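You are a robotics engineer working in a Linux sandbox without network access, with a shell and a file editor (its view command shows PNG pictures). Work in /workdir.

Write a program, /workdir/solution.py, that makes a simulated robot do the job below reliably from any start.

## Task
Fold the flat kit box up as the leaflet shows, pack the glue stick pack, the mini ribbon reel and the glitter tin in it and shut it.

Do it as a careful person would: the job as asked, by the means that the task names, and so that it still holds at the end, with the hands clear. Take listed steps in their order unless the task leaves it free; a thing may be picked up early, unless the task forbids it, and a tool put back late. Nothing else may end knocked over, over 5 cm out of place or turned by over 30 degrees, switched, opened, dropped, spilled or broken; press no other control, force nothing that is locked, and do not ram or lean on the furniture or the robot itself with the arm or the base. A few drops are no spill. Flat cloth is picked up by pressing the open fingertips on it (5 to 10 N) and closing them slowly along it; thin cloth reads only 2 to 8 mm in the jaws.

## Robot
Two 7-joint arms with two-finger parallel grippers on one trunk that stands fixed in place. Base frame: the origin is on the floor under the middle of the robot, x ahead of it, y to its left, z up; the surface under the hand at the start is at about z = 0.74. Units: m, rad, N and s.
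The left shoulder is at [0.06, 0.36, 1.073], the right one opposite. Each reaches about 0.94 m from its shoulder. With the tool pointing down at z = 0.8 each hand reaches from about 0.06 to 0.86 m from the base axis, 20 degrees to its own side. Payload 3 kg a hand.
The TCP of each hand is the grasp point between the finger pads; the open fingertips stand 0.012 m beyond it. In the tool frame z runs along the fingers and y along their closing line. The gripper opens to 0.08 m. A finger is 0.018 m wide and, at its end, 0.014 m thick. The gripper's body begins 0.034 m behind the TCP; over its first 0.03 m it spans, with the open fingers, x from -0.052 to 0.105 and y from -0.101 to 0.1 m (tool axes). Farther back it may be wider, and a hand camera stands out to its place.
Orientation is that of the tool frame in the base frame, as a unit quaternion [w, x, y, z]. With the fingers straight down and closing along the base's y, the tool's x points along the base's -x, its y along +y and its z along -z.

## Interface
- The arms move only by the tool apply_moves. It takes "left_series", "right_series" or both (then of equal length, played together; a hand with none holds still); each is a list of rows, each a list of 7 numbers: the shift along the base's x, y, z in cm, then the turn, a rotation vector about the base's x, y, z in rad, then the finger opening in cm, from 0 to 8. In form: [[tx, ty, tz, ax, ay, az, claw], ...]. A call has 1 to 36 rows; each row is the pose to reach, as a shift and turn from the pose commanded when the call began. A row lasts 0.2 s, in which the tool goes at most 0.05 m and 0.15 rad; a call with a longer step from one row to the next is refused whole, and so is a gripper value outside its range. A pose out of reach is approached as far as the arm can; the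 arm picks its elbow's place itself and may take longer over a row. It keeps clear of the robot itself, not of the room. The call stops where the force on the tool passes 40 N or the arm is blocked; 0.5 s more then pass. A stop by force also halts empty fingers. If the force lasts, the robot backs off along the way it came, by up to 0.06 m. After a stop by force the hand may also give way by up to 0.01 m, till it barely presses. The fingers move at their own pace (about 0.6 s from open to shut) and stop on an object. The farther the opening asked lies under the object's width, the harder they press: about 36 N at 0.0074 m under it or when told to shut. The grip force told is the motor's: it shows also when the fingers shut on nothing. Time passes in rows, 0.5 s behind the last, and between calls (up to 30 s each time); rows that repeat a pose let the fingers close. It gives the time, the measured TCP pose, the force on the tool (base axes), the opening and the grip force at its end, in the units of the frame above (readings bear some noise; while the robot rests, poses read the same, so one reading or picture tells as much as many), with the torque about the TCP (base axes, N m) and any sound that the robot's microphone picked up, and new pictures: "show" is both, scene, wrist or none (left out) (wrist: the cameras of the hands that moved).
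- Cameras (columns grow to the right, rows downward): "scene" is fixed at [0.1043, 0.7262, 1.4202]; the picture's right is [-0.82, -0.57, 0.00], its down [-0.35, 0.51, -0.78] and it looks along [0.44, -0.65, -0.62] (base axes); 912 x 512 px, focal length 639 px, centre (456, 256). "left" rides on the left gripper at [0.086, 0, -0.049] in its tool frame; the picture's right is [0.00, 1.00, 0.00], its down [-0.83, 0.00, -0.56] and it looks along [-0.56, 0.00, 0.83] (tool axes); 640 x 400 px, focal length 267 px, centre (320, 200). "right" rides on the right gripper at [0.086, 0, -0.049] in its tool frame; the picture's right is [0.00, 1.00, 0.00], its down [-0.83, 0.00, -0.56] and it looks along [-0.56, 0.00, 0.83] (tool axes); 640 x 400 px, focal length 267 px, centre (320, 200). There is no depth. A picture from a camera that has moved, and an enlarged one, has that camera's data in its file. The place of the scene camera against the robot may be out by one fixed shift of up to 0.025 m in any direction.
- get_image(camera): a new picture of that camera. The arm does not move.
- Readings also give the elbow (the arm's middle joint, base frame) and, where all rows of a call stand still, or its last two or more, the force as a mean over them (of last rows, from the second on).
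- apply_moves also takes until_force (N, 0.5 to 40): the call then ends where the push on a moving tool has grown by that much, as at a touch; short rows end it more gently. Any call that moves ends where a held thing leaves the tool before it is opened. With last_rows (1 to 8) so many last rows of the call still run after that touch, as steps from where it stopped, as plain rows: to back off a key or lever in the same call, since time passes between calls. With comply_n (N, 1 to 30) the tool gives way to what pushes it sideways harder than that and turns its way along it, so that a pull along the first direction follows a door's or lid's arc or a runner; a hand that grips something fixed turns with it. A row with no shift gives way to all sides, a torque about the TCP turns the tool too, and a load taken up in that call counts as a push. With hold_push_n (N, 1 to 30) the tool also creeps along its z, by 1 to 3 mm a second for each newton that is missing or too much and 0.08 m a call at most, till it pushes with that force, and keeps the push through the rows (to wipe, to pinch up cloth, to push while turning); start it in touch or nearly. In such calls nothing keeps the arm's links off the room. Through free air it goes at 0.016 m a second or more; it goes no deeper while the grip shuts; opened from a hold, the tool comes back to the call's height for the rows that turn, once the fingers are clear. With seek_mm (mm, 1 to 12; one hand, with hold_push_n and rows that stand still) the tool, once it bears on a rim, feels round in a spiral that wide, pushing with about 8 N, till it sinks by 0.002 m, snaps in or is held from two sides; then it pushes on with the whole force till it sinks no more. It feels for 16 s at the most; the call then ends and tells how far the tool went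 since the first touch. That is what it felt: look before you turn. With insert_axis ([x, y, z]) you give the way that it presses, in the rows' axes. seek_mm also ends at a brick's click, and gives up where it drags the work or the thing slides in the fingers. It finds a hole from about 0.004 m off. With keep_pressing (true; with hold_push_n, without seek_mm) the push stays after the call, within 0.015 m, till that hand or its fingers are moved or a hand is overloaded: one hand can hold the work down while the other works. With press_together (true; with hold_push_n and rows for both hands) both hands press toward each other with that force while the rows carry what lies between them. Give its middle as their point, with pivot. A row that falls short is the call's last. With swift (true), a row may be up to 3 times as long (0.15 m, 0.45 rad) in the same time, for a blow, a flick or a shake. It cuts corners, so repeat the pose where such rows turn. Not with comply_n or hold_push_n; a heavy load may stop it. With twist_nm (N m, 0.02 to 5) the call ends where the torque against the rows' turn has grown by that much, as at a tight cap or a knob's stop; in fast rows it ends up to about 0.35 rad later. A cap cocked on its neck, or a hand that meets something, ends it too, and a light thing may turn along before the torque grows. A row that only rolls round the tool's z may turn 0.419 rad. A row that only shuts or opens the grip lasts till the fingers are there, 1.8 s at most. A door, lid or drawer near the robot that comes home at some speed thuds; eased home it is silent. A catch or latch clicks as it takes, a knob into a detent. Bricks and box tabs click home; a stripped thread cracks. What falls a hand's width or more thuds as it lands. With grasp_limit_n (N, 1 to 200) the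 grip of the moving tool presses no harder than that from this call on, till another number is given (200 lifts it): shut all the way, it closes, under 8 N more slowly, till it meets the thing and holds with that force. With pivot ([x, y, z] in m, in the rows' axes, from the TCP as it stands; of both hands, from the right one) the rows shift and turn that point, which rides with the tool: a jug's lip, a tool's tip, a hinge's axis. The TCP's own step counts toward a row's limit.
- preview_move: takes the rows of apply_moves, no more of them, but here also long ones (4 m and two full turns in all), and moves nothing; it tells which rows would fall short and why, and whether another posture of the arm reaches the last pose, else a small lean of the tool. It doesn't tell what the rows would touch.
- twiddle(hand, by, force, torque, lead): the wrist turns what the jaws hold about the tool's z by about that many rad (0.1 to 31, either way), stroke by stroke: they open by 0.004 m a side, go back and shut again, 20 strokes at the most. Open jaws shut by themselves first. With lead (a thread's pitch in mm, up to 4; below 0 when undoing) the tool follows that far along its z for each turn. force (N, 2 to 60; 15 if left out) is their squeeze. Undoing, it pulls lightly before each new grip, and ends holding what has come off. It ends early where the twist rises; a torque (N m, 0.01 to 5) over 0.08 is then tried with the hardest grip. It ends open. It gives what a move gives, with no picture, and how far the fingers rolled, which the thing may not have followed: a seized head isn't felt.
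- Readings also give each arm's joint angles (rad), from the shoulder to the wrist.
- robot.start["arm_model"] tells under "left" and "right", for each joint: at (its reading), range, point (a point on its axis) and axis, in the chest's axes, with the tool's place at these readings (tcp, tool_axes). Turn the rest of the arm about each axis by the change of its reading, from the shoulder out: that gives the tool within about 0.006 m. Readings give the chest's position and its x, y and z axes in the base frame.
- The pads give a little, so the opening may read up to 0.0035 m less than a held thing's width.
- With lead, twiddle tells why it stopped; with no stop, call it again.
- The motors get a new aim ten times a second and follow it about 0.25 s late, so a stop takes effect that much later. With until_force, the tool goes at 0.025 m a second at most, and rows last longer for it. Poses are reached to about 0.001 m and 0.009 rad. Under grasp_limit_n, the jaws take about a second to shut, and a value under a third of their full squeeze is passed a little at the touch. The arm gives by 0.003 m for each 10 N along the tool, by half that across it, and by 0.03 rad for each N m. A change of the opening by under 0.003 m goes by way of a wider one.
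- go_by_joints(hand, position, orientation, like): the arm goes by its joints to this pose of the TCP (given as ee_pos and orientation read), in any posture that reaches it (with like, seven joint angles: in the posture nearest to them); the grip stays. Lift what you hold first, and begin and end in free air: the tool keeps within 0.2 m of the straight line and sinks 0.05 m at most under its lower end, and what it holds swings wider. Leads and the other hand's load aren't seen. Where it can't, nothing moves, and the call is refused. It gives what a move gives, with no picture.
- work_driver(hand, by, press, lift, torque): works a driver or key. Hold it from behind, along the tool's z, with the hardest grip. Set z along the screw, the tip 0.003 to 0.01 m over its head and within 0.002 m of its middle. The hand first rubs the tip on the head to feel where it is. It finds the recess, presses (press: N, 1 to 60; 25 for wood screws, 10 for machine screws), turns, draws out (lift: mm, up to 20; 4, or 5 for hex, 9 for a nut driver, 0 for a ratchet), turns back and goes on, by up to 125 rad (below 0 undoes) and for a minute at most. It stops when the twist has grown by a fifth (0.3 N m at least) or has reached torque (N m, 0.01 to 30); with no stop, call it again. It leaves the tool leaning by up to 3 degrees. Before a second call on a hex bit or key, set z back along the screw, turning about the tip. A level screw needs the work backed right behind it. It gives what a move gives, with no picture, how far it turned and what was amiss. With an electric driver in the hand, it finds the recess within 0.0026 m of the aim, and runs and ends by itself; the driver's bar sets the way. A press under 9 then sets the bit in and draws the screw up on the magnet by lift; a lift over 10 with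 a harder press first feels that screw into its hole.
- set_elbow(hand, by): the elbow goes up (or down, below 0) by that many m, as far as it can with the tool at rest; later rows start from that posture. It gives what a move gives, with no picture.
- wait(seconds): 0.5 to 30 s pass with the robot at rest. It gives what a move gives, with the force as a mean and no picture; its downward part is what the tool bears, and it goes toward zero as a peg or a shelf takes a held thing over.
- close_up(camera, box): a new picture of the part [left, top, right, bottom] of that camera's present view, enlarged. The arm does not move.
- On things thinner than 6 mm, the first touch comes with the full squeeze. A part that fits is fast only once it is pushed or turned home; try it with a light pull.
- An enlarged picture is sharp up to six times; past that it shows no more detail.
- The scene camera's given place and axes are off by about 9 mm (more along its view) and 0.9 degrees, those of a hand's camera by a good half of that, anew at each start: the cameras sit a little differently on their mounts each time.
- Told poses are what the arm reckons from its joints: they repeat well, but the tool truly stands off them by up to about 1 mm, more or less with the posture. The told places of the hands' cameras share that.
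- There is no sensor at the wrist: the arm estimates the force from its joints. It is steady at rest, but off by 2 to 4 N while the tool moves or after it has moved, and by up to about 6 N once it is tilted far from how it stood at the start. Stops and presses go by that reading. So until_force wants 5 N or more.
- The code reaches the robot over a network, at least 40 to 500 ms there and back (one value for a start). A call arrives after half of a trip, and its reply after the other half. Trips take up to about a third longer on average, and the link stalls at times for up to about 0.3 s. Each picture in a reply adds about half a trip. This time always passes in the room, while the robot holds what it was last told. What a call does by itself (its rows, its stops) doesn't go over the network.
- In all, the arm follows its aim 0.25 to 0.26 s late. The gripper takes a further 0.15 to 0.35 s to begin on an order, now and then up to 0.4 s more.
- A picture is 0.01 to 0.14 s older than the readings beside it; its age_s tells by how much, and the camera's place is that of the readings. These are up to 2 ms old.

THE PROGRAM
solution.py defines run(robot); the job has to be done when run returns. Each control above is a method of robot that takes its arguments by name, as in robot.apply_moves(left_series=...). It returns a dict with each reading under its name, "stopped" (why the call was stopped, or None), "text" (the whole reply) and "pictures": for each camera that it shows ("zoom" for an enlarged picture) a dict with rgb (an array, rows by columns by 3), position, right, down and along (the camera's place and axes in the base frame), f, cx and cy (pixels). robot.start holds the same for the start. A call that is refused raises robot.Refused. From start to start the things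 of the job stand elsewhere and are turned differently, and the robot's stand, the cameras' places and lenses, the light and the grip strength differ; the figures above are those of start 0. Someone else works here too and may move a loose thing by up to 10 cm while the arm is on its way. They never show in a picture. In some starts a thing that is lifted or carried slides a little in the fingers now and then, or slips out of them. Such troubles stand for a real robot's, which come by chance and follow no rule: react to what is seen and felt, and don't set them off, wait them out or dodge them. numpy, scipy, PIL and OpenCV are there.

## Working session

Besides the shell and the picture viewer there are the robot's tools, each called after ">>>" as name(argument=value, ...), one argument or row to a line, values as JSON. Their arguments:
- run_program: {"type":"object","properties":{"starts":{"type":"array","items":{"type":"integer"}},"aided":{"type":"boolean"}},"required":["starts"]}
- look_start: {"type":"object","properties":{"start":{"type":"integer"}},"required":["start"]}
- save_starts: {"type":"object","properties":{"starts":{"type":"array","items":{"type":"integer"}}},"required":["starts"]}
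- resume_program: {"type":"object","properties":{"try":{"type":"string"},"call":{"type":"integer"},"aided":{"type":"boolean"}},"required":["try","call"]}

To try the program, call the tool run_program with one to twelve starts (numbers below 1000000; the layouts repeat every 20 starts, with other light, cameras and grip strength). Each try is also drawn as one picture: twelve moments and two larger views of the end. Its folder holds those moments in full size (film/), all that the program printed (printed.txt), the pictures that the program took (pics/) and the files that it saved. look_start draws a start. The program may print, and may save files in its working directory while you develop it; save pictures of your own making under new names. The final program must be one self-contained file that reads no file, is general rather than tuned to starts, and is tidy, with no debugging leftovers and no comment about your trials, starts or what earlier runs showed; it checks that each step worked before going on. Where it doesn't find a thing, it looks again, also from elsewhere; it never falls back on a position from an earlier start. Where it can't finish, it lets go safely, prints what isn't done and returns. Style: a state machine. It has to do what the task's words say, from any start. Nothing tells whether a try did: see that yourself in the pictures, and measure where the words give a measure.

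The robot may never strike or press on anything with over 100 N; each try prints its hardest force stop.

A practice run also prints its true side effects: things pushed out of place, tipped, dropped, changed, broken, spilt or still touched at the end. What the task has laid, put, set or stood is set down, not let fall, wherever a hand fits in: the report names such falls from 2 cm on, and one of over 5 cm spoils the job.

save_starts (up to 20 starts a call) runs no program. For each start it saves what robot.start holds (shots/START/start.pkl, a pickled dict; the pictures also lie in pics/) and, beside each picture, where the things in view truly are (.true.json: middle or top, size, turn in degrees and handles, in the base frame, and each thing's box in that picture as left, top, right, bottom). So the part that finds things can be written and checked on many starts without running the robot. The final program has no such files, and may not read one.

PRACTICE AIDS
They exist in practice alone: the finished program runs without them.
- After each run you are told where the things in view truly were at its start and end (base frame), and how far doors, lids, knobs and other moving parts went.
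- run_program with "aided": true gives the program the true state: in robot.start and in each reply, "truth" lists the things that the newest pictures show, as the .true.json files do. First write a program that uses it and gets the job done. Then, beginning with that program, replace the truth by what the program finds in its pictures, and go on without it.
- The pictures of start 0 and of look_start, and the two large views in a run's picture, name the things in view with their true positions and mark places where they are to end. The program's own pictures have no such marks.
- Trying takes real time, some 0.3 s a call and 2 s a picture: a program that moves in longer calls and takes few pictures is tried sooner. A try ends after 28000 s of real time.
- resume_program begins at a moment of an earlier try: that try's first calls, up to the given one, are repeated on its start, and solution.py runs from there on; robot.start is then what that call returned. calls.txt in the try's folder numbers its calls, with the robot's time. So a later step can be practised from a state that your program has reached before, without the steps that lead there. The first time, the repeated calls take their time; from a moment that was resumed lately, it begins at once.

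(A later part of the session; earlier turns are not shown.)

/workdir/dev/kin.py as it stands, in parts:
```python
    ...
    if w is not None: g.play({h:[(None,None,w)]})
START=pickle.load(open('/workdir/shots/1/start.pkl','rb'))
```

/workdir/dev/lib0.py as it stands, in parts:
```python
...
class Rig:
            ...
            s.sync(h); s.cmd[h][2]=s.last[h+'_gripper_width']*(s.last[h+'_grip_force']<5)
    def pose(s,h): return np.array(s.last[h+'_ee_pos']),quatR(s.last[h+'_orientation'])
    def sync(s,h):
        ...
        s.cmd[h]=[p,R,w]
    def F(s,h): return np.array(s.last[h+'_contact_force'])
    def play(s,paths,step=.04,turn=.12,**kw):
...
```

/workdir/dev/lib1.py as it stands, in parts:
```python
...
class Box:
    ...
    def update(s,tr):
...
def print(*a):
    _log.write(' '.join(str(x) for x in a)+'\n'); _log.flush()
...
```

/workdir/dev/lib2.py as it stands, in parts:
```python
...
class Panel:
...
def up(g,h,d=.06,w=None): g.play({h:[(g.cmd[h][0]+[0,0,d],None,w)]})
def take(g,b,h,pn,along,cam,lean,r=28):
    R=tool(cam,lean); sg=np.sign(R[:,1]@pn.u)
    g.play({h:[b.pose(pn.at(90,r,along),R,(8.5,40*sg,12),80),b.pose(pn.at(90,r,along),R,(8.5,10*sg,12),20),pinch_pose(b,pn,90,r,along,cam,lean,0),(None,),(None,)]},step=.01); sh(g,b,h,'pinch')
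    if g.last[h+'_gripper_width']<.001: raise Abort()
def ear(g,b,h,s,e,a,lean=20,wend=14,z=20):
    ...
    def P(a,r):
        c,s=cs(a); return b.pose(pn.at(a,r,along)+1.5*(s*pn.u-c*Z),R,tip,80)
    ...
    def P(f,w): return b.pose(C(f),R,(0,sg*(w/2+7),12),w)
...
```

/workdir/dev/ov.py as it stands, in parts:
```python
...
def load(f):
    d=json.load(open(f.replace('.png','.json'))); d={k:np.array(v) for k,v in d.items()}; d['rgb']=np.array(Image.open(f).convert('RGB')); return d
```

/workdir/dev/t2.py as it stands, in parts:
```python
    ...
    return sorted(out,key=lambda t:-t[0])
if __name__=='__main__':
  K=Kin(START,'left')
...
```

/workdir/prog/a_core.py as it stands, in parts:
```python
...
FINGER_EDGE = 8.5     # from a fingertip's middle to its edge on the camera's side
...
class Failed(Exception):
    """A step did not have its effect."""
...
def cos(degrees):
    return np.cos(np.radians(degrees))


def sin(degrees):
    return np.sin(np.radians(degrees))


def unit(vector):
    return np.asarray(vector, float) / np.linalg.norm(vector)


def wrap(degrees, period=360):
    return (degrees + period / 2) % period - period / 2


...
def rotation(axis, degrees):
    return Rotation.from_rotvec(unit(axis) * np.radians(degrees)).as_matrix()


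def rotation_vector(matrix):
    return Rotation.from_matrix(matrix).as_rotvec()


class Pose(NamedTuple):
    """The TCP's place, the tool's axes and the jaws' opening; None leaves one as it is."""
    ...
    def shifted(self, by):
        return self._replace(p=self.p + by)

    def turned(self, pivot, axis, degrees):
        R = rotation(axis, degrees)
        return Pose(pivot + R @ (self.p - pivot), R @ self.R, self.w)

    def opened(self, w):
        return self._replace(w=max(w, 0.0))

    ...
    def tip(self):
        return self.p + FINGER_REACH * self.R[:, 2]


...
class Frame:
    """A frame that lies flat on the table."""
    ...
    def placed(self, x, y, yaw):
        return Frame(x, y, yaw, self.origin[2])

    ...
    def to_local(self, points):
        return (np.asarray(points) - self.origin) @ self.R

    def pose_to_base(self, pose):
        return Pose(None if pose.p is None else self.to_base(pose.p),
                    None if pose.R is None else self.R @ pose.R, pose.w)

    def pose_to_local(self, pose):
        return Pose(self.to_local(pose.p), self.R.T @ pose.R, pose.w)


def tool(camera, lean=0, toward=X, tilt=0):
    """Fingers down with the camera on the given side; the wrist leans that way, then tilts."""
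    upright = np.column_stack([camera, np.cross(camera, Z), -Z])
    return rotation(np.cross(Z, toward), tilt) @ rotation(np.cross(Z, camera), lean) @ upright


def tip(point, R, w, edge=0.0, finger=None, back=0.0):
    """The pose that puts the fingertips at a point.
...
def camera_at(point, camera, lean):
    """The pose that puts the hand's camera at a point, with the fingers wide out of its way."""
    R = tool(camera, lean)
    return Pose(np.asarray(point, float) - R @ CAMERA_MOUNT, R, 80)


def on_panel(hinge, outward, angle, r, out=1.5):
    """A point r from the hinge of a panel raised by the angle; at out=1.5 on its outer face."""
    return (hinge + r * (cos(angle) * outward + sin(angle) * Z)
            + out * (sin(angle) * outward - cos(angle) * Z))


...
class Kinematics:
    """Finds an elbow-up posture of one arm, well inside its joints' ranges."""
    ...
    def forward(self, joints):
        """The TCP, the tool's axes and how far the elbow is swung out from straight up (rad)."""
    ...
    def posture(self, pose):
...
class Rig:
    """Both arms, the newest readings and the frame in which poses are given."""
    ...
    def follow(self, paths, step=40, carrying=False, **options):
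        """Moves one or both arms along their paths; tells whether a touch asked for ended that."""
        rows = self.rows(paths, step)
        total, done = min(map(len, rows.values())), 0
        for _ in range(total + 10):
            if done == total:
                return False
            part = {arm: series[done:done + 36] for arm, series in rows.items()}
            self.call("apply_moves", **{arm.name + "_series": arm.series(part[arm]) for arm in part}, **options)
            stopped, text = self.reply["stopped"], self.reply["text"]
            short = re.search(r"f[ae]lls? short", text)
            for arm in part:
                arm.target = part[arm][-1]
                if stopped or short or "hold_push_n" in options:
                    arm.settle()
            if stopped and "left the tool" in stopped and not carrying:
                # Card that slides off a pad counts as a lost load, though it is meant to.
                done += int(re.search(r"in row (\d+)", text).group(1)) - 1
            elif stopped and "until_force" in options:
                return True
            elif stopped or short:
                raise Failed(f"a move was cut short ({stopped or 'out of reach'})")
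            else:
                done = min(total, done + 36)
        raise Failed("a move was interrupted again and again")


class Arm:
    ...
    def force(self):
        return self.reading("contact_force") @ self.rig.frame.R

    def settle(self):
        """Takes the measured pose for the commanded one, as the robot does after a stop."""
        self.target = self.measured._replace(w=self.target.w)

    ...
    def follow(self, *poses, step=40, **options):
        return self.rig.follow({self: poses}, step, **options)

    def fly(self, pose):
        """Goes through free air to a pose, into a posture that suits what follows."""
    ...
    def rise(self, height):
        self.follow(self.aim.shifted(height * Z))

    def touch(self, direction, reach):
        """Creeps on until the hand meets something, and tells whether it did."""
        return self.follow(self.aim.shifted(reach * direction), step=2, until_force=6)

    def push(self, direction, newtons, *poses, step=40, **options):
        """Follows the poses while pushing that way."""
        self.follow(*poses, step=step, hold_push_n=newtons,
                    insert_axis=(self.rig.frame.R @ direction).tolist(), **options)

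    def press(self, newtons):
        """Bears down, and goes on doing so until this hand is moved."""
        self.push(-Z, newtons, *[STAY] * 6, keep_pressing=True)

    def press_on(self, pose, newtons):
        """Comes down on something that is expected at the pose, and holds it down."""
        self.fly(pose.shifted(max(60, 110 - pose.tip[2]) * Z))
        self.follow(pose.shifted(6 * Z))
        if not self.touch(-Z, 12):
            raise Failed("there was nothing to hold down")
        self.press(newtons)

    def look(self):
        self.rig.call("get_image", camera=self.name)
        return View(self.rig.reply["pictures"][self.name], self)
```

```bash
cd /workdir/prog; python3 - <<'EOF'
s=open('a_core.py').read()
s=s.replace('''            short = re.search(r"f[ae]lls? short", text)
''','''            short = max(map(float, re.findall(r"short by ([\\d.]+) m", text)), default=0) > 0.003
''').replace('''if stopped or short or "hold_push_n" in options:''','''if stopped or "out of reach" in text or "hold_push_n" in options:''')
s=s.replace('''    def press_on(self''','''    def ease(self, height):
        """Ends a press. The commanded pose has sunk under the real one, so it is read anew."""
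        self.follow(self.aim.shifted(height * Z), STAY)
        self.settle()

    def press_on(self''')
open('a_core.py','w').write(s)
EOF
cat > c_job.py <<'EOF'


# ---------------------------------------------------------------- the job

NEAR, FAR = -1, 1
FRONT, BACK = -1, 1
FRONT_HINGE = np.array([0, -81.5, 1.5])
BACK_HINGE = np.array([0, 81.5, 1.5])
WALL, LID, WING, FLAP = 45.0, 152.5, 38.0, 37.0

LID_VIEW = camera_at((0, 230, 250), Y, -12)
FRONT_VIEW = camera_at((0, -240, 200), -Y, 8)
TOP_VIEW = camera_at((0, -60, 270), -Y, -15)
LEFT_ASIDE = camera_at((0, 420, 330), Y, 0)
RIGHT_ASIDE = camera_at((-20, -300, 260), -Y, 0)


def side_hinge(side, y):
    return np.array([86.5 * side, y, 1.5])


def on_lid(back, lid, r, out=1.5):
    return on_panel(on_panel(BACK_HINGE, Y, back, WALL, 0), Y, back + lid, r, out)


def astride(edge_of, outward, angle, slant, R, depth=16, gap=0, w=None, edge=0):
    """Fingers on both sides of a panel's free edge, slanting to it; at 90 degrees they pinch it."""
    tilt = slant - angle
    w = w or (3 + depth * cos(slant)) / sin(slant)
    point = on_panel(edge_of, outward, 90 - tilt, -depth, gap)
    return tip(point, rotation(np.cross(Z, outward), tilt) @ R, w, edge, outward).opened(w - 3)


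class Job:
    """The state machine: each state does one step, checks it and names the next state."""

    def __init__(self, robot):
        self.rig = Rig(robot)
        self.left, self.right = self.rig.left, self.rig.right
        self.angles = dict.fromkeys(PANELS, 0.0)
        self.table_edge = None
        self.grip = None
        self.unpacked = list(THINGS)

    def run(self):
        state, failures = "survey", {}
        while state != "done":
            try:
                state = getattr(self, state)()
            except Failed as failure:
                print(f"{state}: {failure}")
                failures[state] = failures.get(state, 0) + 1
                self.let_go()
                if failures[state] >= 1:
                    return

    def let_go(self):
        for arm in (self.left, self.right):
            arm.settle()
            arm.job = None

    # ---- ways to hold the box

    def hold_floor(self, x, y, lean, w):
        if self.left.job != "floor":
            self.left.press_on(tip((x, y, 3), tool(Y, lean), w, FINGER_EDGE), 20)
            self.left.job = "floor"

    def leave(self, arm):
        """Lifts a hand off what it holds down."""
        arm.follow(arm.aim.shifted(100 * Z))
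        arm.job = None

    def pinch_near_side(self):
        if self.right.job == "side":
            return
        R, point = tool(-Y, 20), on_panel(side_hinge(NEAR, -30), -X, 90, 28, 0)
        outside = tip(point, R, 80, FINGER_EDGE, -X)
        if self.right.job != "at side":
            self.right.fly(outside.shifted([-22, 0, 90]))
            self.right.follow(outside.shifted(-22 * X))
        self.right.follow(outside, tip(point, R, 20, FINGER_EDGE, -X), tip(point, R, 0, FINGER_EDGE),
                          STAY, STAY, step=10)
        if not 1 < self.right.width < 5:
            raise Failed("the near side is not between the fingers")
        self.right.job, self.grip = "side", self.right.target

    def pinch_front_wall(self):
        if self.right.job == "front wall":
            return
        pose = tip((0, -78, 20), tool(-X), 30)
        self.right.fly(pose.shifted(100 * Z))
        self.right.follow(pose, Pose(w=0), STAY, STAY)
        if not 7 < self.right.width < 12:
            raise Failed("the doubled front wall is not between the fingers")
        self.right.job, self.grip = "front wall", self.right.target

    def unpinch(self):
        self.right.follow(Pose(w=32), STAY)
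        self.leave(self.right)

    @property
    def held(self):
        """The pose in which the right hand has pinched the box."""
        return self.rig.frame.pose_to_local(self.grip)

    def slide_to(self, x, y):
        """Draws the pinched box over the table to stand square at that place."""
        held = self.held
        self.rig.frame = self.rig.frame.placed(x, y, 0)
        self.right.follow(held, STAY, step=15)
        self.grip = self.right.target

    # ---- getting ready

    def survey(self):
        self.rig.frame = self.rig.frame.placed(0, 0, 0)
        self.right.fly(camera_at((360, -300, 450), -X, -15))
        self.left.fly(camera_at((360, 200, 470), -X, -18))
        self.find_blank()
        return "square_up"

    def square_up(self):
        """Slides the flat blank under the fingertips to where both hands can work on it."""
        frame = self.rig.frame
        goal = np.array([max(427, self.table_edge + 165), WORK_Y])
        turn = np.clip(wrap(frame.yaw), -60, 60)
        self.left.press_on(tip((0, 0, 3), rotation(Z, -turn / 2) @ tool(Y), 80), 8)
        aim, path = self.left.aim, []
        for k in np.linspace(0, 1, 13)[1:]:
            x, y = frame.origin[:2] + k * (goal - frame.origin[:2])
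            self.rig.frame = frame.placed(x, y, frame.yaw - k * turn)
            path.append(self.rig.frame.pose_to_base(aim))
        self.left.push(-Z, 8, *map(self.rig.frame.pose_to_local, path), STAY, step=12)
        self.leave(self.left)
        return "calibrate"

    def calibrate(self):
        views = []
        for arm, poses, aside in (
                (self.left, (camera_at((-60, 70, 340), -X, -22), camera_at((0, 170, 330), Y, -15)), LEFT_ASIDE),
                (self.right, (camera_at((-100, -20, 320), -X, -12), camera_at((0, -110, 300), -Y, -8)), RIGHT_ASIDE)):
            for pose in poses:
                arm.fly(pose)
                views.append(arm.look())
            arm.fly(aside)
        self.fit_cameras(views)
        return "near_side"

    # ---- the sides

    def pry_side(self, arm, side, y, newtons):
        """Rubs a fingertip up the edge of a flat side until the crease gives."""
        outward = side * X

        def at(r, z):
            return tip(side_hinge(side, y) + r * outward + (z - 1.5) * Z, tool(-X), 40, 9 * side)

        arm.fly(at(52, 110))
        for _ in range(4):
            arm.follow(at(52, 5))
            arm.touch(-Z, 10)
            arm.touch(-outward, 24)
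            arc = [arm.aim.shifted(WALL * ((cos(a) - 1) * outward + sin(a) * Z)) for a in np.arange(3, 41, 3.5)]
            arm.push(-outward, newtons, *[STAY] * 8, *arc)
            carried = arm.force @ outward > 6
            arm.follow(arm.aim.shifted((0 if carried else 5) * Z), at(57, 30), STAY)
            arm.settle()
            if carried:
                arm.rise(80)
                return
        raise Failed("the side's edge did not come up")

    def lift_side(self, arm, side, y, camera):
        """Gets a finger under the pried side and stands it up."""
        R = tool(camera, 20, side * X, 2.7)

        def at(r, z):
            return tip((side * (86.5 + r), y, z), R, 80, FINGER_EDGE, side * X)

        arm.fly(at(53, 110))
        arm.follow(at(53, 4))
        arm.follow(at(41, 4), *[at(WALL * cos(a) + 1.5 * sin(a) - np.interp(a, (15, 30, 50, 70), (7, 6, 4, 2)),
                                   max(4, WALL * sin(a) - 5))
                                for a in (15, 20, 30, 40, 50, 60, 70, 80, 88, 95)], step=8)

    def overfold_side(self, arm, side, y, camera):
        R = tool(camera, 20, side * X, 2.7)

        def at(angle, r):
            return tip(on_panel(side_hinge(side, y), side * X, angle, r), R, 80, FINGER_EDGE, side * X)

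        arm.follow(*[at(a, np.interp(a, (95, 120), (38, 33))) for a in (*range(100, 161, 10), 166)], STAY, step=4)
        arm.follow(*[at(a, 33) for a in (135, 120, 105, 90, 75)], step=8)

    def near_side(self):
        self.hold_floor(42, 20, 30, 60)
        self.pry_side(self.right, NEAR, -35, 15)
        self.locate(self.right, FRONT_VIEW)
        self.lift_side(self.right, NEAR, -30, -Y)
        self.overfold_side(self.right, NEAR, -30, -Y)
        self.right.job = "at side"
        self.pinch_near_side()
        self.angles["near side"] = 90
        self.leave(self.left)
        return "far_side"

    def far_side(self):
        self.locate(self.left, LID_VIEW)
        self.pinch_near_side()
        self.slide_to(max(427, self.table_edge + 115), WORK_Y)

        def lean_near_side(*angles):
            self.right.follow(*[self.held.turned(side_hinge(NEAR, 0), Y, a) for a in angles], STAY)

        lean_near_side(10, 20, 28, 33)
        self.locate(self.left, LID_VIEW)
        self.pry_side(self.left, FAR, 30, 18)
        self.locate(self.left, LID_VIEW)
        self.lift_side(self.left, FAR, 25, Y)
        lean_near_side(28, 20, 10, 0)
        self.overfold_side(self.left, FAR, 25, Y)
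        self.leave(self.left)
        self.angles["far side"] = 84
        return "back_ears"

    # ---- the ears

    def fold_ear(self, arm, side, end, side_angle):
        """One finger sweeps the ear round and presses it flat, while the other backs the side."""
        R = tool(end * Y, 20)
        hinge = np.array([side * (86.5 + 28 * cos(side_angle)), end * 74.5, 20])

        def at(angle, backing=None):
            point = hinge + [-side * (35 * sin(angle) - 12 * cos(angle)), end * (35 * cos(angle) + 12 * sin(angle)), 0]
            return tip(point, R, 48 if backing is None else backing - side * point[0] - 7, 0, -side * X, 7)

        arm.fly(at(-18).shifted(100 * Z))
        arm.follow(at(-18))
        arm.follow(*[at(a) for a in (0, 20, 40, 60, 80, 95)], at(105, 98), at(112, 90), at(125, 90), at(140, 90),
                   step=7)
        arm.follow(tip((side * 81, end * 43.5, 20), R, 14), STAY, STAY, step=4)
        arm.follow(at(140, 90), at(125, 90), at(112, 90), at(95, 92), STAY, at(95, 92).shifted(90 * Z), step=10)

    def back_ears(self):
        self.locate(self.left, LID_VIEW)
        self.pinch_near_side()
        self.fold_ear(self.left, FAR, BACK, 84)
        self.locate(self.left, LID_VIEW)
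        self.fold_ear(self.left, NEAR, BACK, 90)
        self.angles.update({"near back ear": 90, "far back ear": 90})
        self.unpinch()
        return "front_ears"

    def front_ears(self):
        self.right.fly(RIGHT_ASIDE)
        self.locate(self.left, LID_VIEW)
        self.hold_floor(0, 28, 4, 80)
        self.fold_ear(self.right, FAR, FRONT, 84)
        self.locate(self.right, FRONT_VIEW)
        self.fold_ear(self.right, NEAR, FRONT, 82)
        self.angles.update({"near front ear": 90, "far front ear": 90})
        return "front_wall"

    # ---- the doubled front wall

    def front_wall(self):
        """Rubs the long front panel off the table and stands it up against the ears."""
        arm = self.right
        self.locate(arm, FRONT_VIEW)
        self.hold_floor(0, 28, 4, 80)

        def at(r, z, lean=0):
            return tip((0, -81.5 - r, z), tool(-Y, lean), 30, -9)

        arm.fly(at(104.5, 110))
        arm.follow(at(104.5, 5))
        arm.touch(-Z, 10)
        arm.touch(Y, 24)
        arm.push(Y, 14, *[STAY] * 6,
                 *[arm.aim.shifted([0, z * z / 130, z]) for z in (1, 2, 3, 4, 5, 7, 9, 11, 13, 15)])
        arm.follow(at(88, 21), at(83, 27), at(77, 32), at(72, 36), step=3)
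        arm.follow(at(99.5, 35), at(104.5, 5))
        arm.settle()
        arm.follow(at(100.5, 3), at(89, 7), at(80, 18, 4), at(71, 27, 10),
                   *[at(75 * cos(a), 75 * sin(a), min(22, a / 2)) for a in range(30, 111, 10)], step=6)
        arm.follow(at(-10, 85, 22), at(30, 90, 22), at(50, 130, 20))
        self.angles.update({"front wall": 45, "wall top": 5, "inner wall": 22})
        self.leave(self.left)
        return "inner_wall"

    def hold_back_ears(self):
        """Bears down on both back ears, which draws the sides upright."""
        def at(z, w):
            return tip((0, 78.5, z), tool(Y, 22), w, 2)

        self.left.fly(at(130, 80))
        self.left.follow(at(56, 80))
        if not self.left.touch(-Z, 14):
            raise Failed("the back ears are not under the fingers")
        z = self.left.aim.tip[2]
        self.left.follow(*[pose for k in np.linspace(0, 1, 5)
                           for pose in (at(z - 2 + k * (38.5 - z), 80 - 22 * k), STAY)])
        self.left.press(14)

    def inner_wall(self):
        """Rolls the front wall over the ears and pinches its inner half down."""
        arm = self.right
        arm.fly(RIGHT_ASIDE)
        self.locate(self.left, LID_VIEW)
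        self.hold_back_ears()

        def behind(r, z):
            return tip((0, -81.5 - r, z), tool(-X, 0, -Y, 20), 50, 0, Y, 12)

        def around(angle, r, tilt, w=None, lean=0):
            y, z = -75 + r * cos(angle) + 1.5 * sin(angle), 49 - r * sin(angle) + 1.5 * cos(angle)
            w = w or (y + 83.3) / cos(tilt)
            return tip((0, -83.3 + w * cos(tilt), z), tool(-X, lean, -Y, tilt), w, 0, Y)

        arm.fly(behind(70, 130))
        arm.follow(behind(72, 56))
        arm.follow(*[behind(78 * cos(a), 78 * sin(a)) for a in range(50, 111, 10)], behind(-44, 66),
                   around(-5, 39, 20), around(20, 37, 20), around(40, 35, 15), around(55, 33.5, 10),
                   around(68, 32.5, 5), around(79, 31.5, 2), around(90, 31, 0, 7), STAY, STAY, step=4)
        if not 7 < arm.width < 12:
            raise Failed("the inner wall did not come down")
        arm.follow(around(90, 31, 0, 10), STAY, around(90, 31, 0, 10, -18), step=4)
        for r in range(36, 45, 2):
            arm.follow(around(90, r, 0, 10, -18), STAY, step=2)
            if arm.force[2] > 26:
                break
        arm.follow(around(90, 31, 0, 10, -18), Pose(w=60), STAY)
        arm.rise(80)
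        return "lock_tabs"

    def lock_tabs(self):
        arm, on_top = self.right, tip((0, -76, 51), tool(-X), 0)
        arm.follow(on_top.shifted(40 * Z), STAY, STAY, on_top.shifted(6 * Z))
        arm.touch(-Z, 15)
        for newtons in (12, 18, 24, 29):
            arm.press(newtons)
        self.leave(arm)
        self.leave(self.left)
        self.angles.update(dict.fromkeys(("near side", "far side", "front wall", "wall top", "inner wall"), 90))
        return "back_wall"

    # ---- the back wall and the lid's flap and wings

    def raise_lid(self, length):
        """Tips the box to get a finger under the flat lid's end, and stands the back wall up."""
        def at(back, lean, lid=0, beyond=0):
            slope = max(back + lid, 90 - lean)
            point = on_panel(on_lid(back, lid, length + beyond), Y, slope, -20, 0)
            return tip(point, tool(Y, lean), 30, -FINGER_EDGE)

        self.left.fly(tip((0, length + 170, 130), tool(Y, 30), 30, -FINGER_EDGE))
        self.right.follow(self.held.turned(-83 * Y, X, 7), STAY, step=10)
        self.left.follow(at(8, 35, beyond=40), at(8, 35, beyond=3), at(12, 35), step=20)
        self.right.follow(self.held, step=10)
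        self.left.follow(at(15, 38), at(20, 42), at(25, 45), *[at(a, 45) for a in range(30, 91, 10)],
                         at(90, 45, 10), at(90, 45, 20), STAY,
                         at(90, 45, 10), *[at(a, 45) for a in range(90, 49, -10)], at(45, 45, beyond=40), step=20)

    def back_wall(self):
        self.right.fly(RIGHT_ASIDE)
        self.locate(self.left, LID_VIEW)
        self.left.fly(LEFT_ASIDE)
        self.pinch_front_wall()
        self.slide_to(max(427, self.table_edge + 105), LID_Y)
        self.locate(self.left, LID_VIEW)
        self.raise_lid(LID + FLAP)
        self.angles.update({"back wall": 48, "lid": 4})
        return "flap"

    def flap(self):
        """Hooks the flap, pinches it and folds it square while taking the lid down to the table."""
        arm = self.left

        def at(back, angle, slant=90, **spread):
            edge = on_panel(on_lid(0, 0, LID, 0), Y, angle, FLAP)
            return astride(edge, Y, angle, slant, tool(-X), **spread).turned(BACK_HINGE, X, back)

        arm.fly(at(64, 0, 48, depth=8, gap=24, w=50))
        arm.follow(*[at(a, 0, 48, depth=8, gap=24, w=50) for a in (55, 45, 35, 25)],
                   at(25, 0, 48, gap=6, w=35), at(25, 0, 48), STAY, step=20)
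        arm.follow(*[at(25, a, 48 + a) for a in range(7, 43, 7)], STAY, STAY, step=8)
        if not 1 < arm.width < 5:
            raise Failed("the flap is not between the fingers")
        arm.follow(*[at(25 * (95 - a) / 53, a) for a in range(50, 96, 9)], STAY, step=12)
        arm.follow(at(0, 80), at(1, 70), at(1, 70, gap=15, w=45), STAY, step=10)
        arm.rise(90)
        self.angles.update({"back wall": 1, "lid": 1, "flap": 48})
        return "near_wing"

    def fold_wing(self, side, pivot):
        """Rolls the box to bring a wing off the table, folds it up in a pinch and presses it flat."""
        arm, outward = self.left, side * X
        self.locate(arm, LID_VIEW)
        self.pinch_front_wall()

        def rolled(pose, roll):
            return pose.turned(-pivot * outward, Y, -side * roll)

        def at(roll, angle, slant=90, **spread):
            edge = on_panel(np.array([82 * side, 230, 1.5]), outward, angle, WING)
            return rolled(astride(edge, outward, angle, slant, tool(Y, 10), edge=4, **spread), roll)

        def over(x, z, w=40, y=220, lean=0):
            return tip((side * (82 + x), y, z), tool(Y, lean), w, 0, outward)

        arm.fly(at(38, 0, 48, depth=-40, gap=6, w=60))
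        self.right.follow(*[rolled(self.held, roll) for roll in np.linspace(0, 38, 5)], STAY)
        arm.follow(at(38, 0, 48, gap=6, w=60), at(38, 0, 48, gap=2, w=35), at(38, 0, 48), STAY, step=20)
        arm.follow(*[at(38, a, 48 + a) for a in range(7, 43, 7)], STAY, STAY, step=8)
        if not 1 < arm.width < 5:
            raise Failed("the wing is not between the fingers")
        angles = (50, 60, 70, 80, 90, 100, 108)
        self.rig.follow({arm: [at(max(0, 80 - a), a) for a in angles],
                         self.right: [rolled(self.held, max(0, 80 - a)) for a in angles]}, step=12)
        arm.follow(at(0, 95), at(0, 80), over(14, 25, 45, 226, 10), over(32, 31, 60, 226, 10), over(32, 35, 60),
                   step=10)
        self.right.press(28)
        arm.follow(over(0, 35, 60), over(-10, 33), over(-18, 27), over(-24, 19), over(-28, 11), over(-30, 4), STAY,
                   step=4)
        arm.follow(over(-31, 15), over(-26, 26), over(-15, 36), over(0, 42), over(10, 45), over(10, 100), step=10)
        self.right.ease(16)
        self.right.follow(self.held, STAY)

    def near_wing(self):
        self.fold_wing(NEAR, 120)
        self.angles["near wing"] = 91
        return "far_wing"

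    def far_wing(self):
        self.fold_wing(FAR, 88)
        self.angles["far wing"] = 91
        return "open_lid"

    def open_lid(self):
        self.locate(self.left, LID_VIEW)
        self.pinch_front_wall()
        self.raise_lid(LID)
        self.angles.update({"back wall": 40, "lid": 6})
        self.left.fly(LEFT_ASIDE)
        self.slide_to(self.rig.frame.origin[0], PACK_Y)
        self.unpinch()
        return "pack"

    # ---- packing

    def pack(self):
        arm, name = self.right, self.unpacked[0]
        thing = THINGS[name]
        self.locate(arm, TOP_VIEW)
        place, camera = self.find_thing(name)
        grasp = tip((*place, 8), tool(camera), thing.width + 18)
        arm.fly(grasp.shifted(90 * Z))
        arm.follow(grasp.shifted(22 * Z))
        arm.follow(grasp, step=5, until_force=8)
        arm.follow(Pose(w=thing.width - 7), STAY, STAY)
        if abs(arm.width - thing.width) > 5:
            raise Failed(f"the {name} is not between the fingers")
        R, w = tool(unit(thing.camera)), arm.aim.w
        x, y = thing.spot
        arm.follow(arm.aim.shifted(26 * Z), tip((x, -170, 34), R, w), tip((x, -150, 63), R, w),
                   tip((x, y, 63), R, w), tip((x, y, 18), R, w), step=20, carrying=True)
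        arm.follow(tip((x, y, 4), R, w), step=2, until_force=6, carrying=True)
        arm.follow(arm.aim.shifted(Z).opened(thing.width + 7), STAY, STAY)
        self.leave(arm)
        self.unpacked.remove(name)
        return "pack" if self.unpacked else "crease_lid"

    # ---- shutting

    def crease_lid(self):
        """Bends the lid's own crease, so that the lid comes to stand steeply over the box."""
        self.locate(self.right, TOP_VIEW)
        self.pinch_front_wall()
        self.unpinch()
        self.right.press_on(tip((0, -78, 48), tool(-Y, 52), 70, FINGER_EDGE), 12)

        def under_end(back, beyond=0):
            return tip(on_panel(on_lid(back, 0, LID + beyond), Y, max(back, 45), -20, 0), tool(Y, 45), 30, -FINGER_EDGE)

        def on_back(back, lid, clear=0):
            return tip(on_lid(back, lid, LID - 20, 1.5 + clear), tool(Y, 45), 30, -FINGER_EDGE)

        self.left.fly(under_end(28, 45))
        self.left.follow(under_end(28), under_end(35), under_end(45), *[on_back(a, 5) for a in range(50, 91, 10)],
                         *[on_back(90, a) for a in (15, 24, 32, 40, 48)], STAY, on_back(90, 40), on_back(75, 32),
                         on_back(60, 28), on_back(45, 24), on_back(30, 20, 10), step=20)
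        return "shut"

    def shut(self):
        """The left fingers hold the back wall up and the lid down; the right ones tuck the flap in."""
        def behind(back, lid, tilt, r=93, clear=0):
            return tip(on_lid(back, lid, r, 1.5 + clear), tool(-X, 0, Y, tilt), 80, 0, -Y, 13)

        def clamp(slope, clear=0):
            return tip((0, 83.5 + clear, 40), tool(-X, 0, Y, slope + 5), 80, 0, Y)

        def tucker(point):
            return tip(point, tool(-Y, 30), 70, -FINGER_EDGE)

        def on_flap(slope, angle, clear=0):
            return tucker(on_panel(on_lid(90, 90 - slope, LID, 0), Y, 180 - slope + angle, 23, 1.5 + clear))

        self.left.fly(behind(40, 22, 48, 100, 50))
        self.left.follow(behind(40, 22, 48), behind(55, 25, 50), behind(70, 30, 50), behind(85, 38, 50), step=20)
        self.left.follow(clamp(42, 1), step=15)
        self.right.follow(self.right.aim.shifted(9 * Z), self.right.aim.shifted([0, -70, 12]))
        self.right.settle()
        self.left.follow(clamp(35), clamp(27), STAY, step=15)
        self.right.follow(tucker((0, -150, 75)), tucker((0, -135, 135)), on_flap(27, 45, 12), step=20)
        tuck = ((25, 65), (23, 85), (20, 100), (17, 108), (17, 108), (14, 109))
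        self.rig.follow({self.right: [on_flap(*stage) for stage in tuck],
                         self.left: [clamp(slope) for slope, _ in tuck]}, step=4)
        self.left.follow(clamp(11), clamp(9), STAY, step=3)
        self.right.follow(tucker((0, -90, 66)), tucker((0, -140, 100)), step=10)
        self.left.follow(clamp(6), clamp(3), clamp(1), STAY, step=3)
        self.left.follow(clamp(2, 5), clamp(6, 8))
        self.leave(self.left)
        self.angles.update({"back wall": 87, "lid": 93, "flap": 86})
        return "inspect"

    def inspect(self):
        self.left.fly(LEFT_ASIDE)
        self.locate(self.right, TOP_VIEW)
        self.right.fly(RIGHT_ASIDE)
        return "done"


def run(robot):
    Job(robot).run()
EOF
cat > b_vision.py <<'EOF'


# ---------------------------------------------------------------- the box's model

WORK_Y, LID_Y, PACK_Y = 240, 280, 200
PANELS = dict.fromkeys(("near side", "far side", "near back ear", "far back ear", "near front ear", "far front ear",
 "front wall", "wall top", "inner wall", "back wall", "lid", "flap", "near wing", "far wing"))


class Thing(NamedTuple):
    width: float
    spot: tuple
    camera: tuple


THINGS = {"mini ribbon reel": Thing(52, (38, -24), (-1, -1, 0)),
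          "glitter tin": Thing(46, (40, 31), (-1, -1, 0)),
          "glue stick pack": Thing(34, (-30, 5), (0, -1, 0))}


class View:
    def __init__(self, picture, arm):
        self.picture, self.arm = picture, arm
EOF
cat > dry.py <<'EOF'
"""offline reach check: python3 prog/dry.py edge WORK_Y LID_Y PACK_Y"""
import sys,pickle
src=''.join(open('/workdir/prog/'+f).read() for f in('a_core.py','b_vision.py','c_job.py'))
exec(src)
START=pickle.load(open('/workdir/shots/1/start.pkl','rb'))
class Fake:
    Refused=KeyError
    def __init__(s):
        s.start=START; s.r=dict(START); s.r['stopped']=None; s.r['text']=''; s.k={h:Kinematics(START,h) for h in('left','right')}; s.q={}; s.rep={}; s.state=''
        s.P={h:(np.array(START[h+'_ee_pos'])*1000,Rotation.from_quat(np.roll(START[h+'_orientation'],-1)).as_matrix()) for h in s.k}
    def put(s,h,p,R,fly=False,chk=True):
        k=s.k[h]; s.P[h]=(p,R); s.r[h+'_ee_pos']=p/1000; s.r[h+'_orientation']=np.roll(Rotation.from_matrix(R).as_quat(),1)
        if not chk: return
        if fly: q=k.posture(Pose(p,R,0))
        else:
            q0=s.q[h]
            def mis(q):
                a,b,sw=k.forward(q); return np.r_[(a-p)/10,20*rotation_vector(b@R.T),.1*(sw-.17),.05*(q-q0)]
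            q=least_squares(mis,q0,bounds=(k.range[:,0]+.05,k.range[:,1]-.05),max_nfev=15).x
        s.q[h]=q; a,b,sw=k.forward(q); e=np.linalg.norm(a-p)+200*np.linalg.norm(rotation_vector(b@R.T))
        m=np.minimum(q-k.range[:,0],k.range[:,1]-q); key=(s.state,h[0]); o=s.rep.get(key,(0,9,0,9))
        s.rep[key]=(max(o[0],e),min(o[1],m.min()),m.argmin()+1 if m.min()<o[1] else o[2],min(o[3],q[3]))
    def go_by_joints(s,hand,position,orientation,like):
        s.put(hand,np.array(position)*1000,Rotation.from_quat(np.roll(orientation,-1)).as_matrix(),True); return s.r
    def apply_moves(s,**k):
        s.r['stopped']=None
        for h in('left','right'):
            rows=k.get(h+'_series')
            if not rows: continue
            if 'until_force' in k: rows=rows[:max(1,len(rows)//2)]; s.r['stopped']='touch'
            p,R=s.P[h]
            for i,r in enumerate(rows): s.put(h,p+np.array(r[:3])*10,Rotation.from_rotvec(r[3:6]).as_matrix()@R,chk=i%6==5 or i==len(rows)-1)
            w=rows[-1][6]/100
            if h=='right' and s.state=='pack': w+=.006
            s.r[h+'_gripper_width']=max(w,.009 if h=='right' and s.state not in('near_side','far_side') else .0025)
            s.r[h+'_contact_force']=[-9 if h=='right' else 9,0,0]
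        return s.r
    def get_image(s,camera): return s.r
class Dry(Job):
    def locate(s,arm,view): arm.fly(view)
    def find_blank(s): s.rig.frame=Frame(EDGE+180,150,0); s.table_edge=EDGE
    def fit_cameras(s,v): pass
    def find_thing(s,n): return s.rig.frame.to_local([550,-200,740])[:2],-X
if __name__=='__main__':
  for a in sys.argv[1:]:
    EDGE,WORK_Y,LID_Y,PACK_Y=map(float,a.split(','))
    f=Fake(); j=Dry(f); st='survey'
    while st!='done': f.state=st; st=getattr(j,st)()
    print(a,' '.join(f'{k[0]}/{k[1]}:e{v[0]:.0f},m{v[1]:.2f}@{v[2]},el{v[3]:.2f}' for k,v in f.rep.items() if v[0]>1 or v[1]<.14 or v[3]<.75))
EOF
cd /workdir; python3 -c "
import pickle;print(pickle.load(open('shots/1/start.pkl','rb'))['arm_model']['right']['range'])"; time (python3 prog/dry.py 250,200,280,200 250,300,280,240 & python3 prog/dry.py 390,200,200,160 390,280,240,200; wait)
```

```text
[[-2.86234, 2.86234], [-1.72788, 1.72788], [-2.86234, 2.86234], [0.10472, 3.03687], [-2.86234, 2.86234], [-0.57596, 3.12414], [-3.64774, 2.07694]]
250,200,280,200 back_ears/l:e72,m0.05@4,el2.30 near_wing/l:e0,m0.08@4,el2.67 far_wing/r:e0,m0.05@7,el1.68
250,300,280,240 back_ears/l:e42,m0.05@4,el2.27 near_wing/l:e0,m0.08@4,el2.67 far_wing/r:e0,m0.05@7,el1.68
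390,200,200,160 back_ears/l:e3,m0.12@4,el2.02 far_wing/r:e0,m0.05@7,el1.78
390,280,240,200 calibrate/r:e9,m0.36@4,el0.47 back_ears/l:e1,m0.14@4,el2.00 near_wing/r:e4,m0.36@4,el0.47 far_wing/r:e0,m0.05@7,el1.63
real	0m22.005s
user	0m41.167s
sys	0m0.200s
```

```bash
cd /workdir; grep -h -B1 -A1 "IK err" runs/04[3-5]*/log.txt | head; grep -h "^fly l" runs/044_start1/log.txt runs/045_start1/log.txt | head -5; cat > /tmp/t.py <<'EOF'
import sys; sys.path.insert(0,'/workdir/prog')
import dry; from dry import *
dry.EDGE,dry.WORK_Y,dry.LID_Y,dry.PACK_Y=250,200,280,200
f=Fake(); j=Dry(f); st='survey'
put=f.put
def p2(h,p,R,fly=False,chk=True):
    put(h,p,R,fly,chk)
    if chk and f.state=='back_ears' and h=='left': print(fly,p.round(),f.q[h].round(2),np.linalg.norm(f.k[h].forward(f.q[h])[0]-p).round())
f.put=p2
while st!='front_ears': f.state=st; st=getattr(j,st)()
EOF
python3 /tmp/t.py | tail -16
```

```text
False [503. 288. 771.] [-0.27  0.42  0.39  2.49  0.72  0.29 -2.18] 0.0
False [503. 288. 821.] [-0.35  0.27  0.46  2.54  0.63  0.39 -2.06] 0.0
False [503. 288. 861.] [-0.39  0.14  0.5   2.56  0.61  0.5  -2.02] 0.0
True [427. 356. 924.] [ 0.56 -0.3  -0.53  2.78 -0.56  0.72 -1.07] 0.0
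False [427. 356. 924.] [ 0.57 -0.3  -0.54  2.78 -0.57  0.72 -1.07] 0.0
True [287. 308. 871.] [-1.27 -1.58  1.47  2.89  1.5   2.02 -2.62] 33.0
False [287. 308. 871.] [-1.15 -1.58  1.47  2.99  1.57  1.96 -2.57] 20.0
False [287. 308. 771.] [-1.54 -0.4   1.94  2.99  1.79  0.7  -2.9 ] 0.0
False [323. 313. 771.] [-1.72 -0.4   2.03  2.9   1.69  0.69 -2.87] 0.0
False [345. 288. 771.] [-1.8  -0.37  2.16  2.83  1.67  0.63 -2.79] 0.0
False [352. 264. 771.] [-1.86 -0.34  2.28  2.8   1.67  0.57 -2.74] 0.0
False [351. 260. 771.] [-1.99 -0.29  2.42  2.8   1.66  0.5  -2.74] 0.0
False [346. 248. 771.] [-2.07 -0.26  2.54  2.8   1.69  0.46 -2.73] 0.0
False [352. 288. 771.] [-2.22 -0.25  2.54  2.81  1.59  0.47 -2.79] 0.0
False [352. 288. 821.] [-2.14  0.05  2.4   2.94  1.14  0.34 -2.41] 0.0
False [352. 288. 861.] [-2.64  0.22  2.81  2.99  0.76  0.42 -2.1 ] 6.0
```

```bash
cd /workdir; grep -l "sq t" runs/*/log.txt | tail -3; f=$(grep -l "waited" runs/04[0-5]*/log.txt | tail -1); echo $f; grep -E "^fly|IK|NOTE" $f | cut -c1-200 | head; grep -c . $f
```

```text
runs/039_start1/log.txt

0
```

```bash
cd /workdir; for r in runs/039_start1 runs/04[0-5]_start1; do echo $r $(wc -l < $r/log.txt) $(tail -1 $r/calls.txt); done; grep -E "^fly|IK|NOTE" runs/039_start1/log.txt | cut -c1-200 | head -20; cat runs/044_start1/printed.txt | head -5; ls runs/044_start1
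```

```text
runs/039_start1 61 187 278.7 s get_image
runs/040_start1 29 224 314.5 s get_image
runs/041_start1 37 233 323.9 s apply_moves
runs/042_start1 18 253 338.6 s close_up
runs/043_start1 26 231 325.3 s get_image
runs/044_start1 21 252 341.5 s close_up
runs/045_start1 29 265 349.9 s close_up
fly l [-0.59  0.29  0.61  2.36  0.35  0.56 -1.85] got [-0.59  0.29  0.62  2.36  0.35  0.56 -1.85] e [-0.4  0.   0.2]
IK err 5.247562590254081
fly l [-1.27 -1.58  1.47  2.89  1.5   2.02 -2.6 ] got [ 0.48  0.06 -0.8   2.82 -2.34 -0.54  0.52] e [ 0.  -0.2 -0.3]
fly r [ 0.32  0.34  0.52  2.32  0.27  0.28 -1.03] got [ 0.32  0.34  0.53  2.32  0.26  0.28 -1.02] e [-0.1  0.2  0. ]
fly l [ 1.73 -0.16 -1.45  2.76 -0.24  0.39 -1.06] got [ 1.72 -0.15 -1.44  2.76 -0.21  0.39 -1.08] e [-0.5 -0.  -0.7]
fly r [ 0.41  0.6   0.31  1.86  0.22  0.5  -1.12] got [ 0.42  0.6   0.3   1.86  0.24  0.5  -1.13] e [ 0.2 -0.5 -0.2]
fly r [ 0.34  0.25  0.74  2.58  0.17  0.08 -0.71] got [ 0.35  0.24  0.74  2.58  0.17  0.08 -0.71] e [-0.6  0.2  0.2]
fly r [ 0.21  0.32  0.54  2.33 -0.3   0.56 -0.58] got [ 0.22  0.32  0.54  2.32 -0.31  0.57 -0.58] e [0.7 0.3 0.2]
NOTE ['stopped in row 3 (right hand): the force on the tool passed its limit at 42 N (the readings are from after the stop); the commanded pose is now the measured one']
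calls.txt
film
film.png
log.txt
pics
printed.txt
sheet.png
solution.py
```

```bash
cd /workdir/prog; python3 - <<'EOF'
s=open('c_job.py').read()
a=s.index('        def at(angle, backing=None):'); b=s.index('        arm.follow(tip((side * 81')
s=s[:a]+'''        def at(angle, backing=110):
            point = hinge + [-side * (35 * sin(angle) - 12 * cos(angle)), end * (35 * cos(angle) + 12 * sin(angle)), 0]
            return tip(point, R, max(4, backing - side * point[0] - 7), 0, -side * X, 7)

        arm.fly(at(-18).shifted([15 * -side, 0, 80]))
        arm.follow(at(-18).shifted(40 * Z), at(-18))
        arm.follow(*[at(a) for a in (0, 20, 40, 60, 80, 95)], at(105, 98), at(112, 90), at(125, 90), at(140, 90),
                   step=7)
'''+s[b:]
s=s.replace("at(95, 92).shifted(90 * Z), step=10)","at(95, 92).shifted(70 * Z), step=10)")
s=s.replace("goal = np.array([max(427, self.table_edge + 165), WORK_Y])","goal = np.array([max(self.work_x, self.table_edge + 165), WORK_Y])")
s=s.replace("self.slide_to(max(427, self.table_edge + 115), WORK_Y)","self.slide_to(self.work_x, WORK_Y)")
s=s.replace("self.slide_to(max(427, self.table_edge + 105), LID_Y)","self.slide_to(self.work_x, 705 - self.work_x)")
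s=s.replace("        self.slide_to(self.rig.frame.origin[0], PACK_Y)\n","")
s=s.replace("        self.find_blank()\n","        self.find_blank()\n        self.work_x = max(445, self.table_edge + 110)\n")
s=s.replace("self.table_edge = None","self.table_edge = self.work_x = None")
s=s.replace("tool(-Y, 52), 70","tool(-Y, 49), 70")
s=s.replace("(camera_at((-100, -20, 320), -X, -12), camera_at((0, -110, 300), -Y, -8))","(camera_at((-150, -90, 280), -X, -5), camera_at((-20, -170, 280), -Y, -3))")
open('c_job.py','w').write(s)
s=open('b_vision.py').read().replace("WORK_Y, LID_Y, PACK_Y = 240, 280, 200","WORK_Y = 290"); open('b_vision.py','w').write(s)
s=open('dry.py').read().replace("EDGE,WORK_Y,LID_Y,PACK_Y=map(float,a.split(','))","EDGE,WORK_Y=map(float,a.split(','))"); open('dry.py','w').write(s)
EOF
cd /workdir; python3 prog/dry.py 250,290 360,290 & python3 prog/dry.py 390,290 410,290; wait
```

```text
390,290 far_wing/r:e0,m0.05@7,el1.74
410,290 far_wing/r:e0,m0.05@7,el1.75
250,290 back_ears/l:e4,m0.11@4,el2.29 near_wing/l:e0,m0.11@4,el2.64 far_wing/r:e0,m0.05@7,el1.71
360,290 far_wing/r:e0,m0.05@7,el1.73
```

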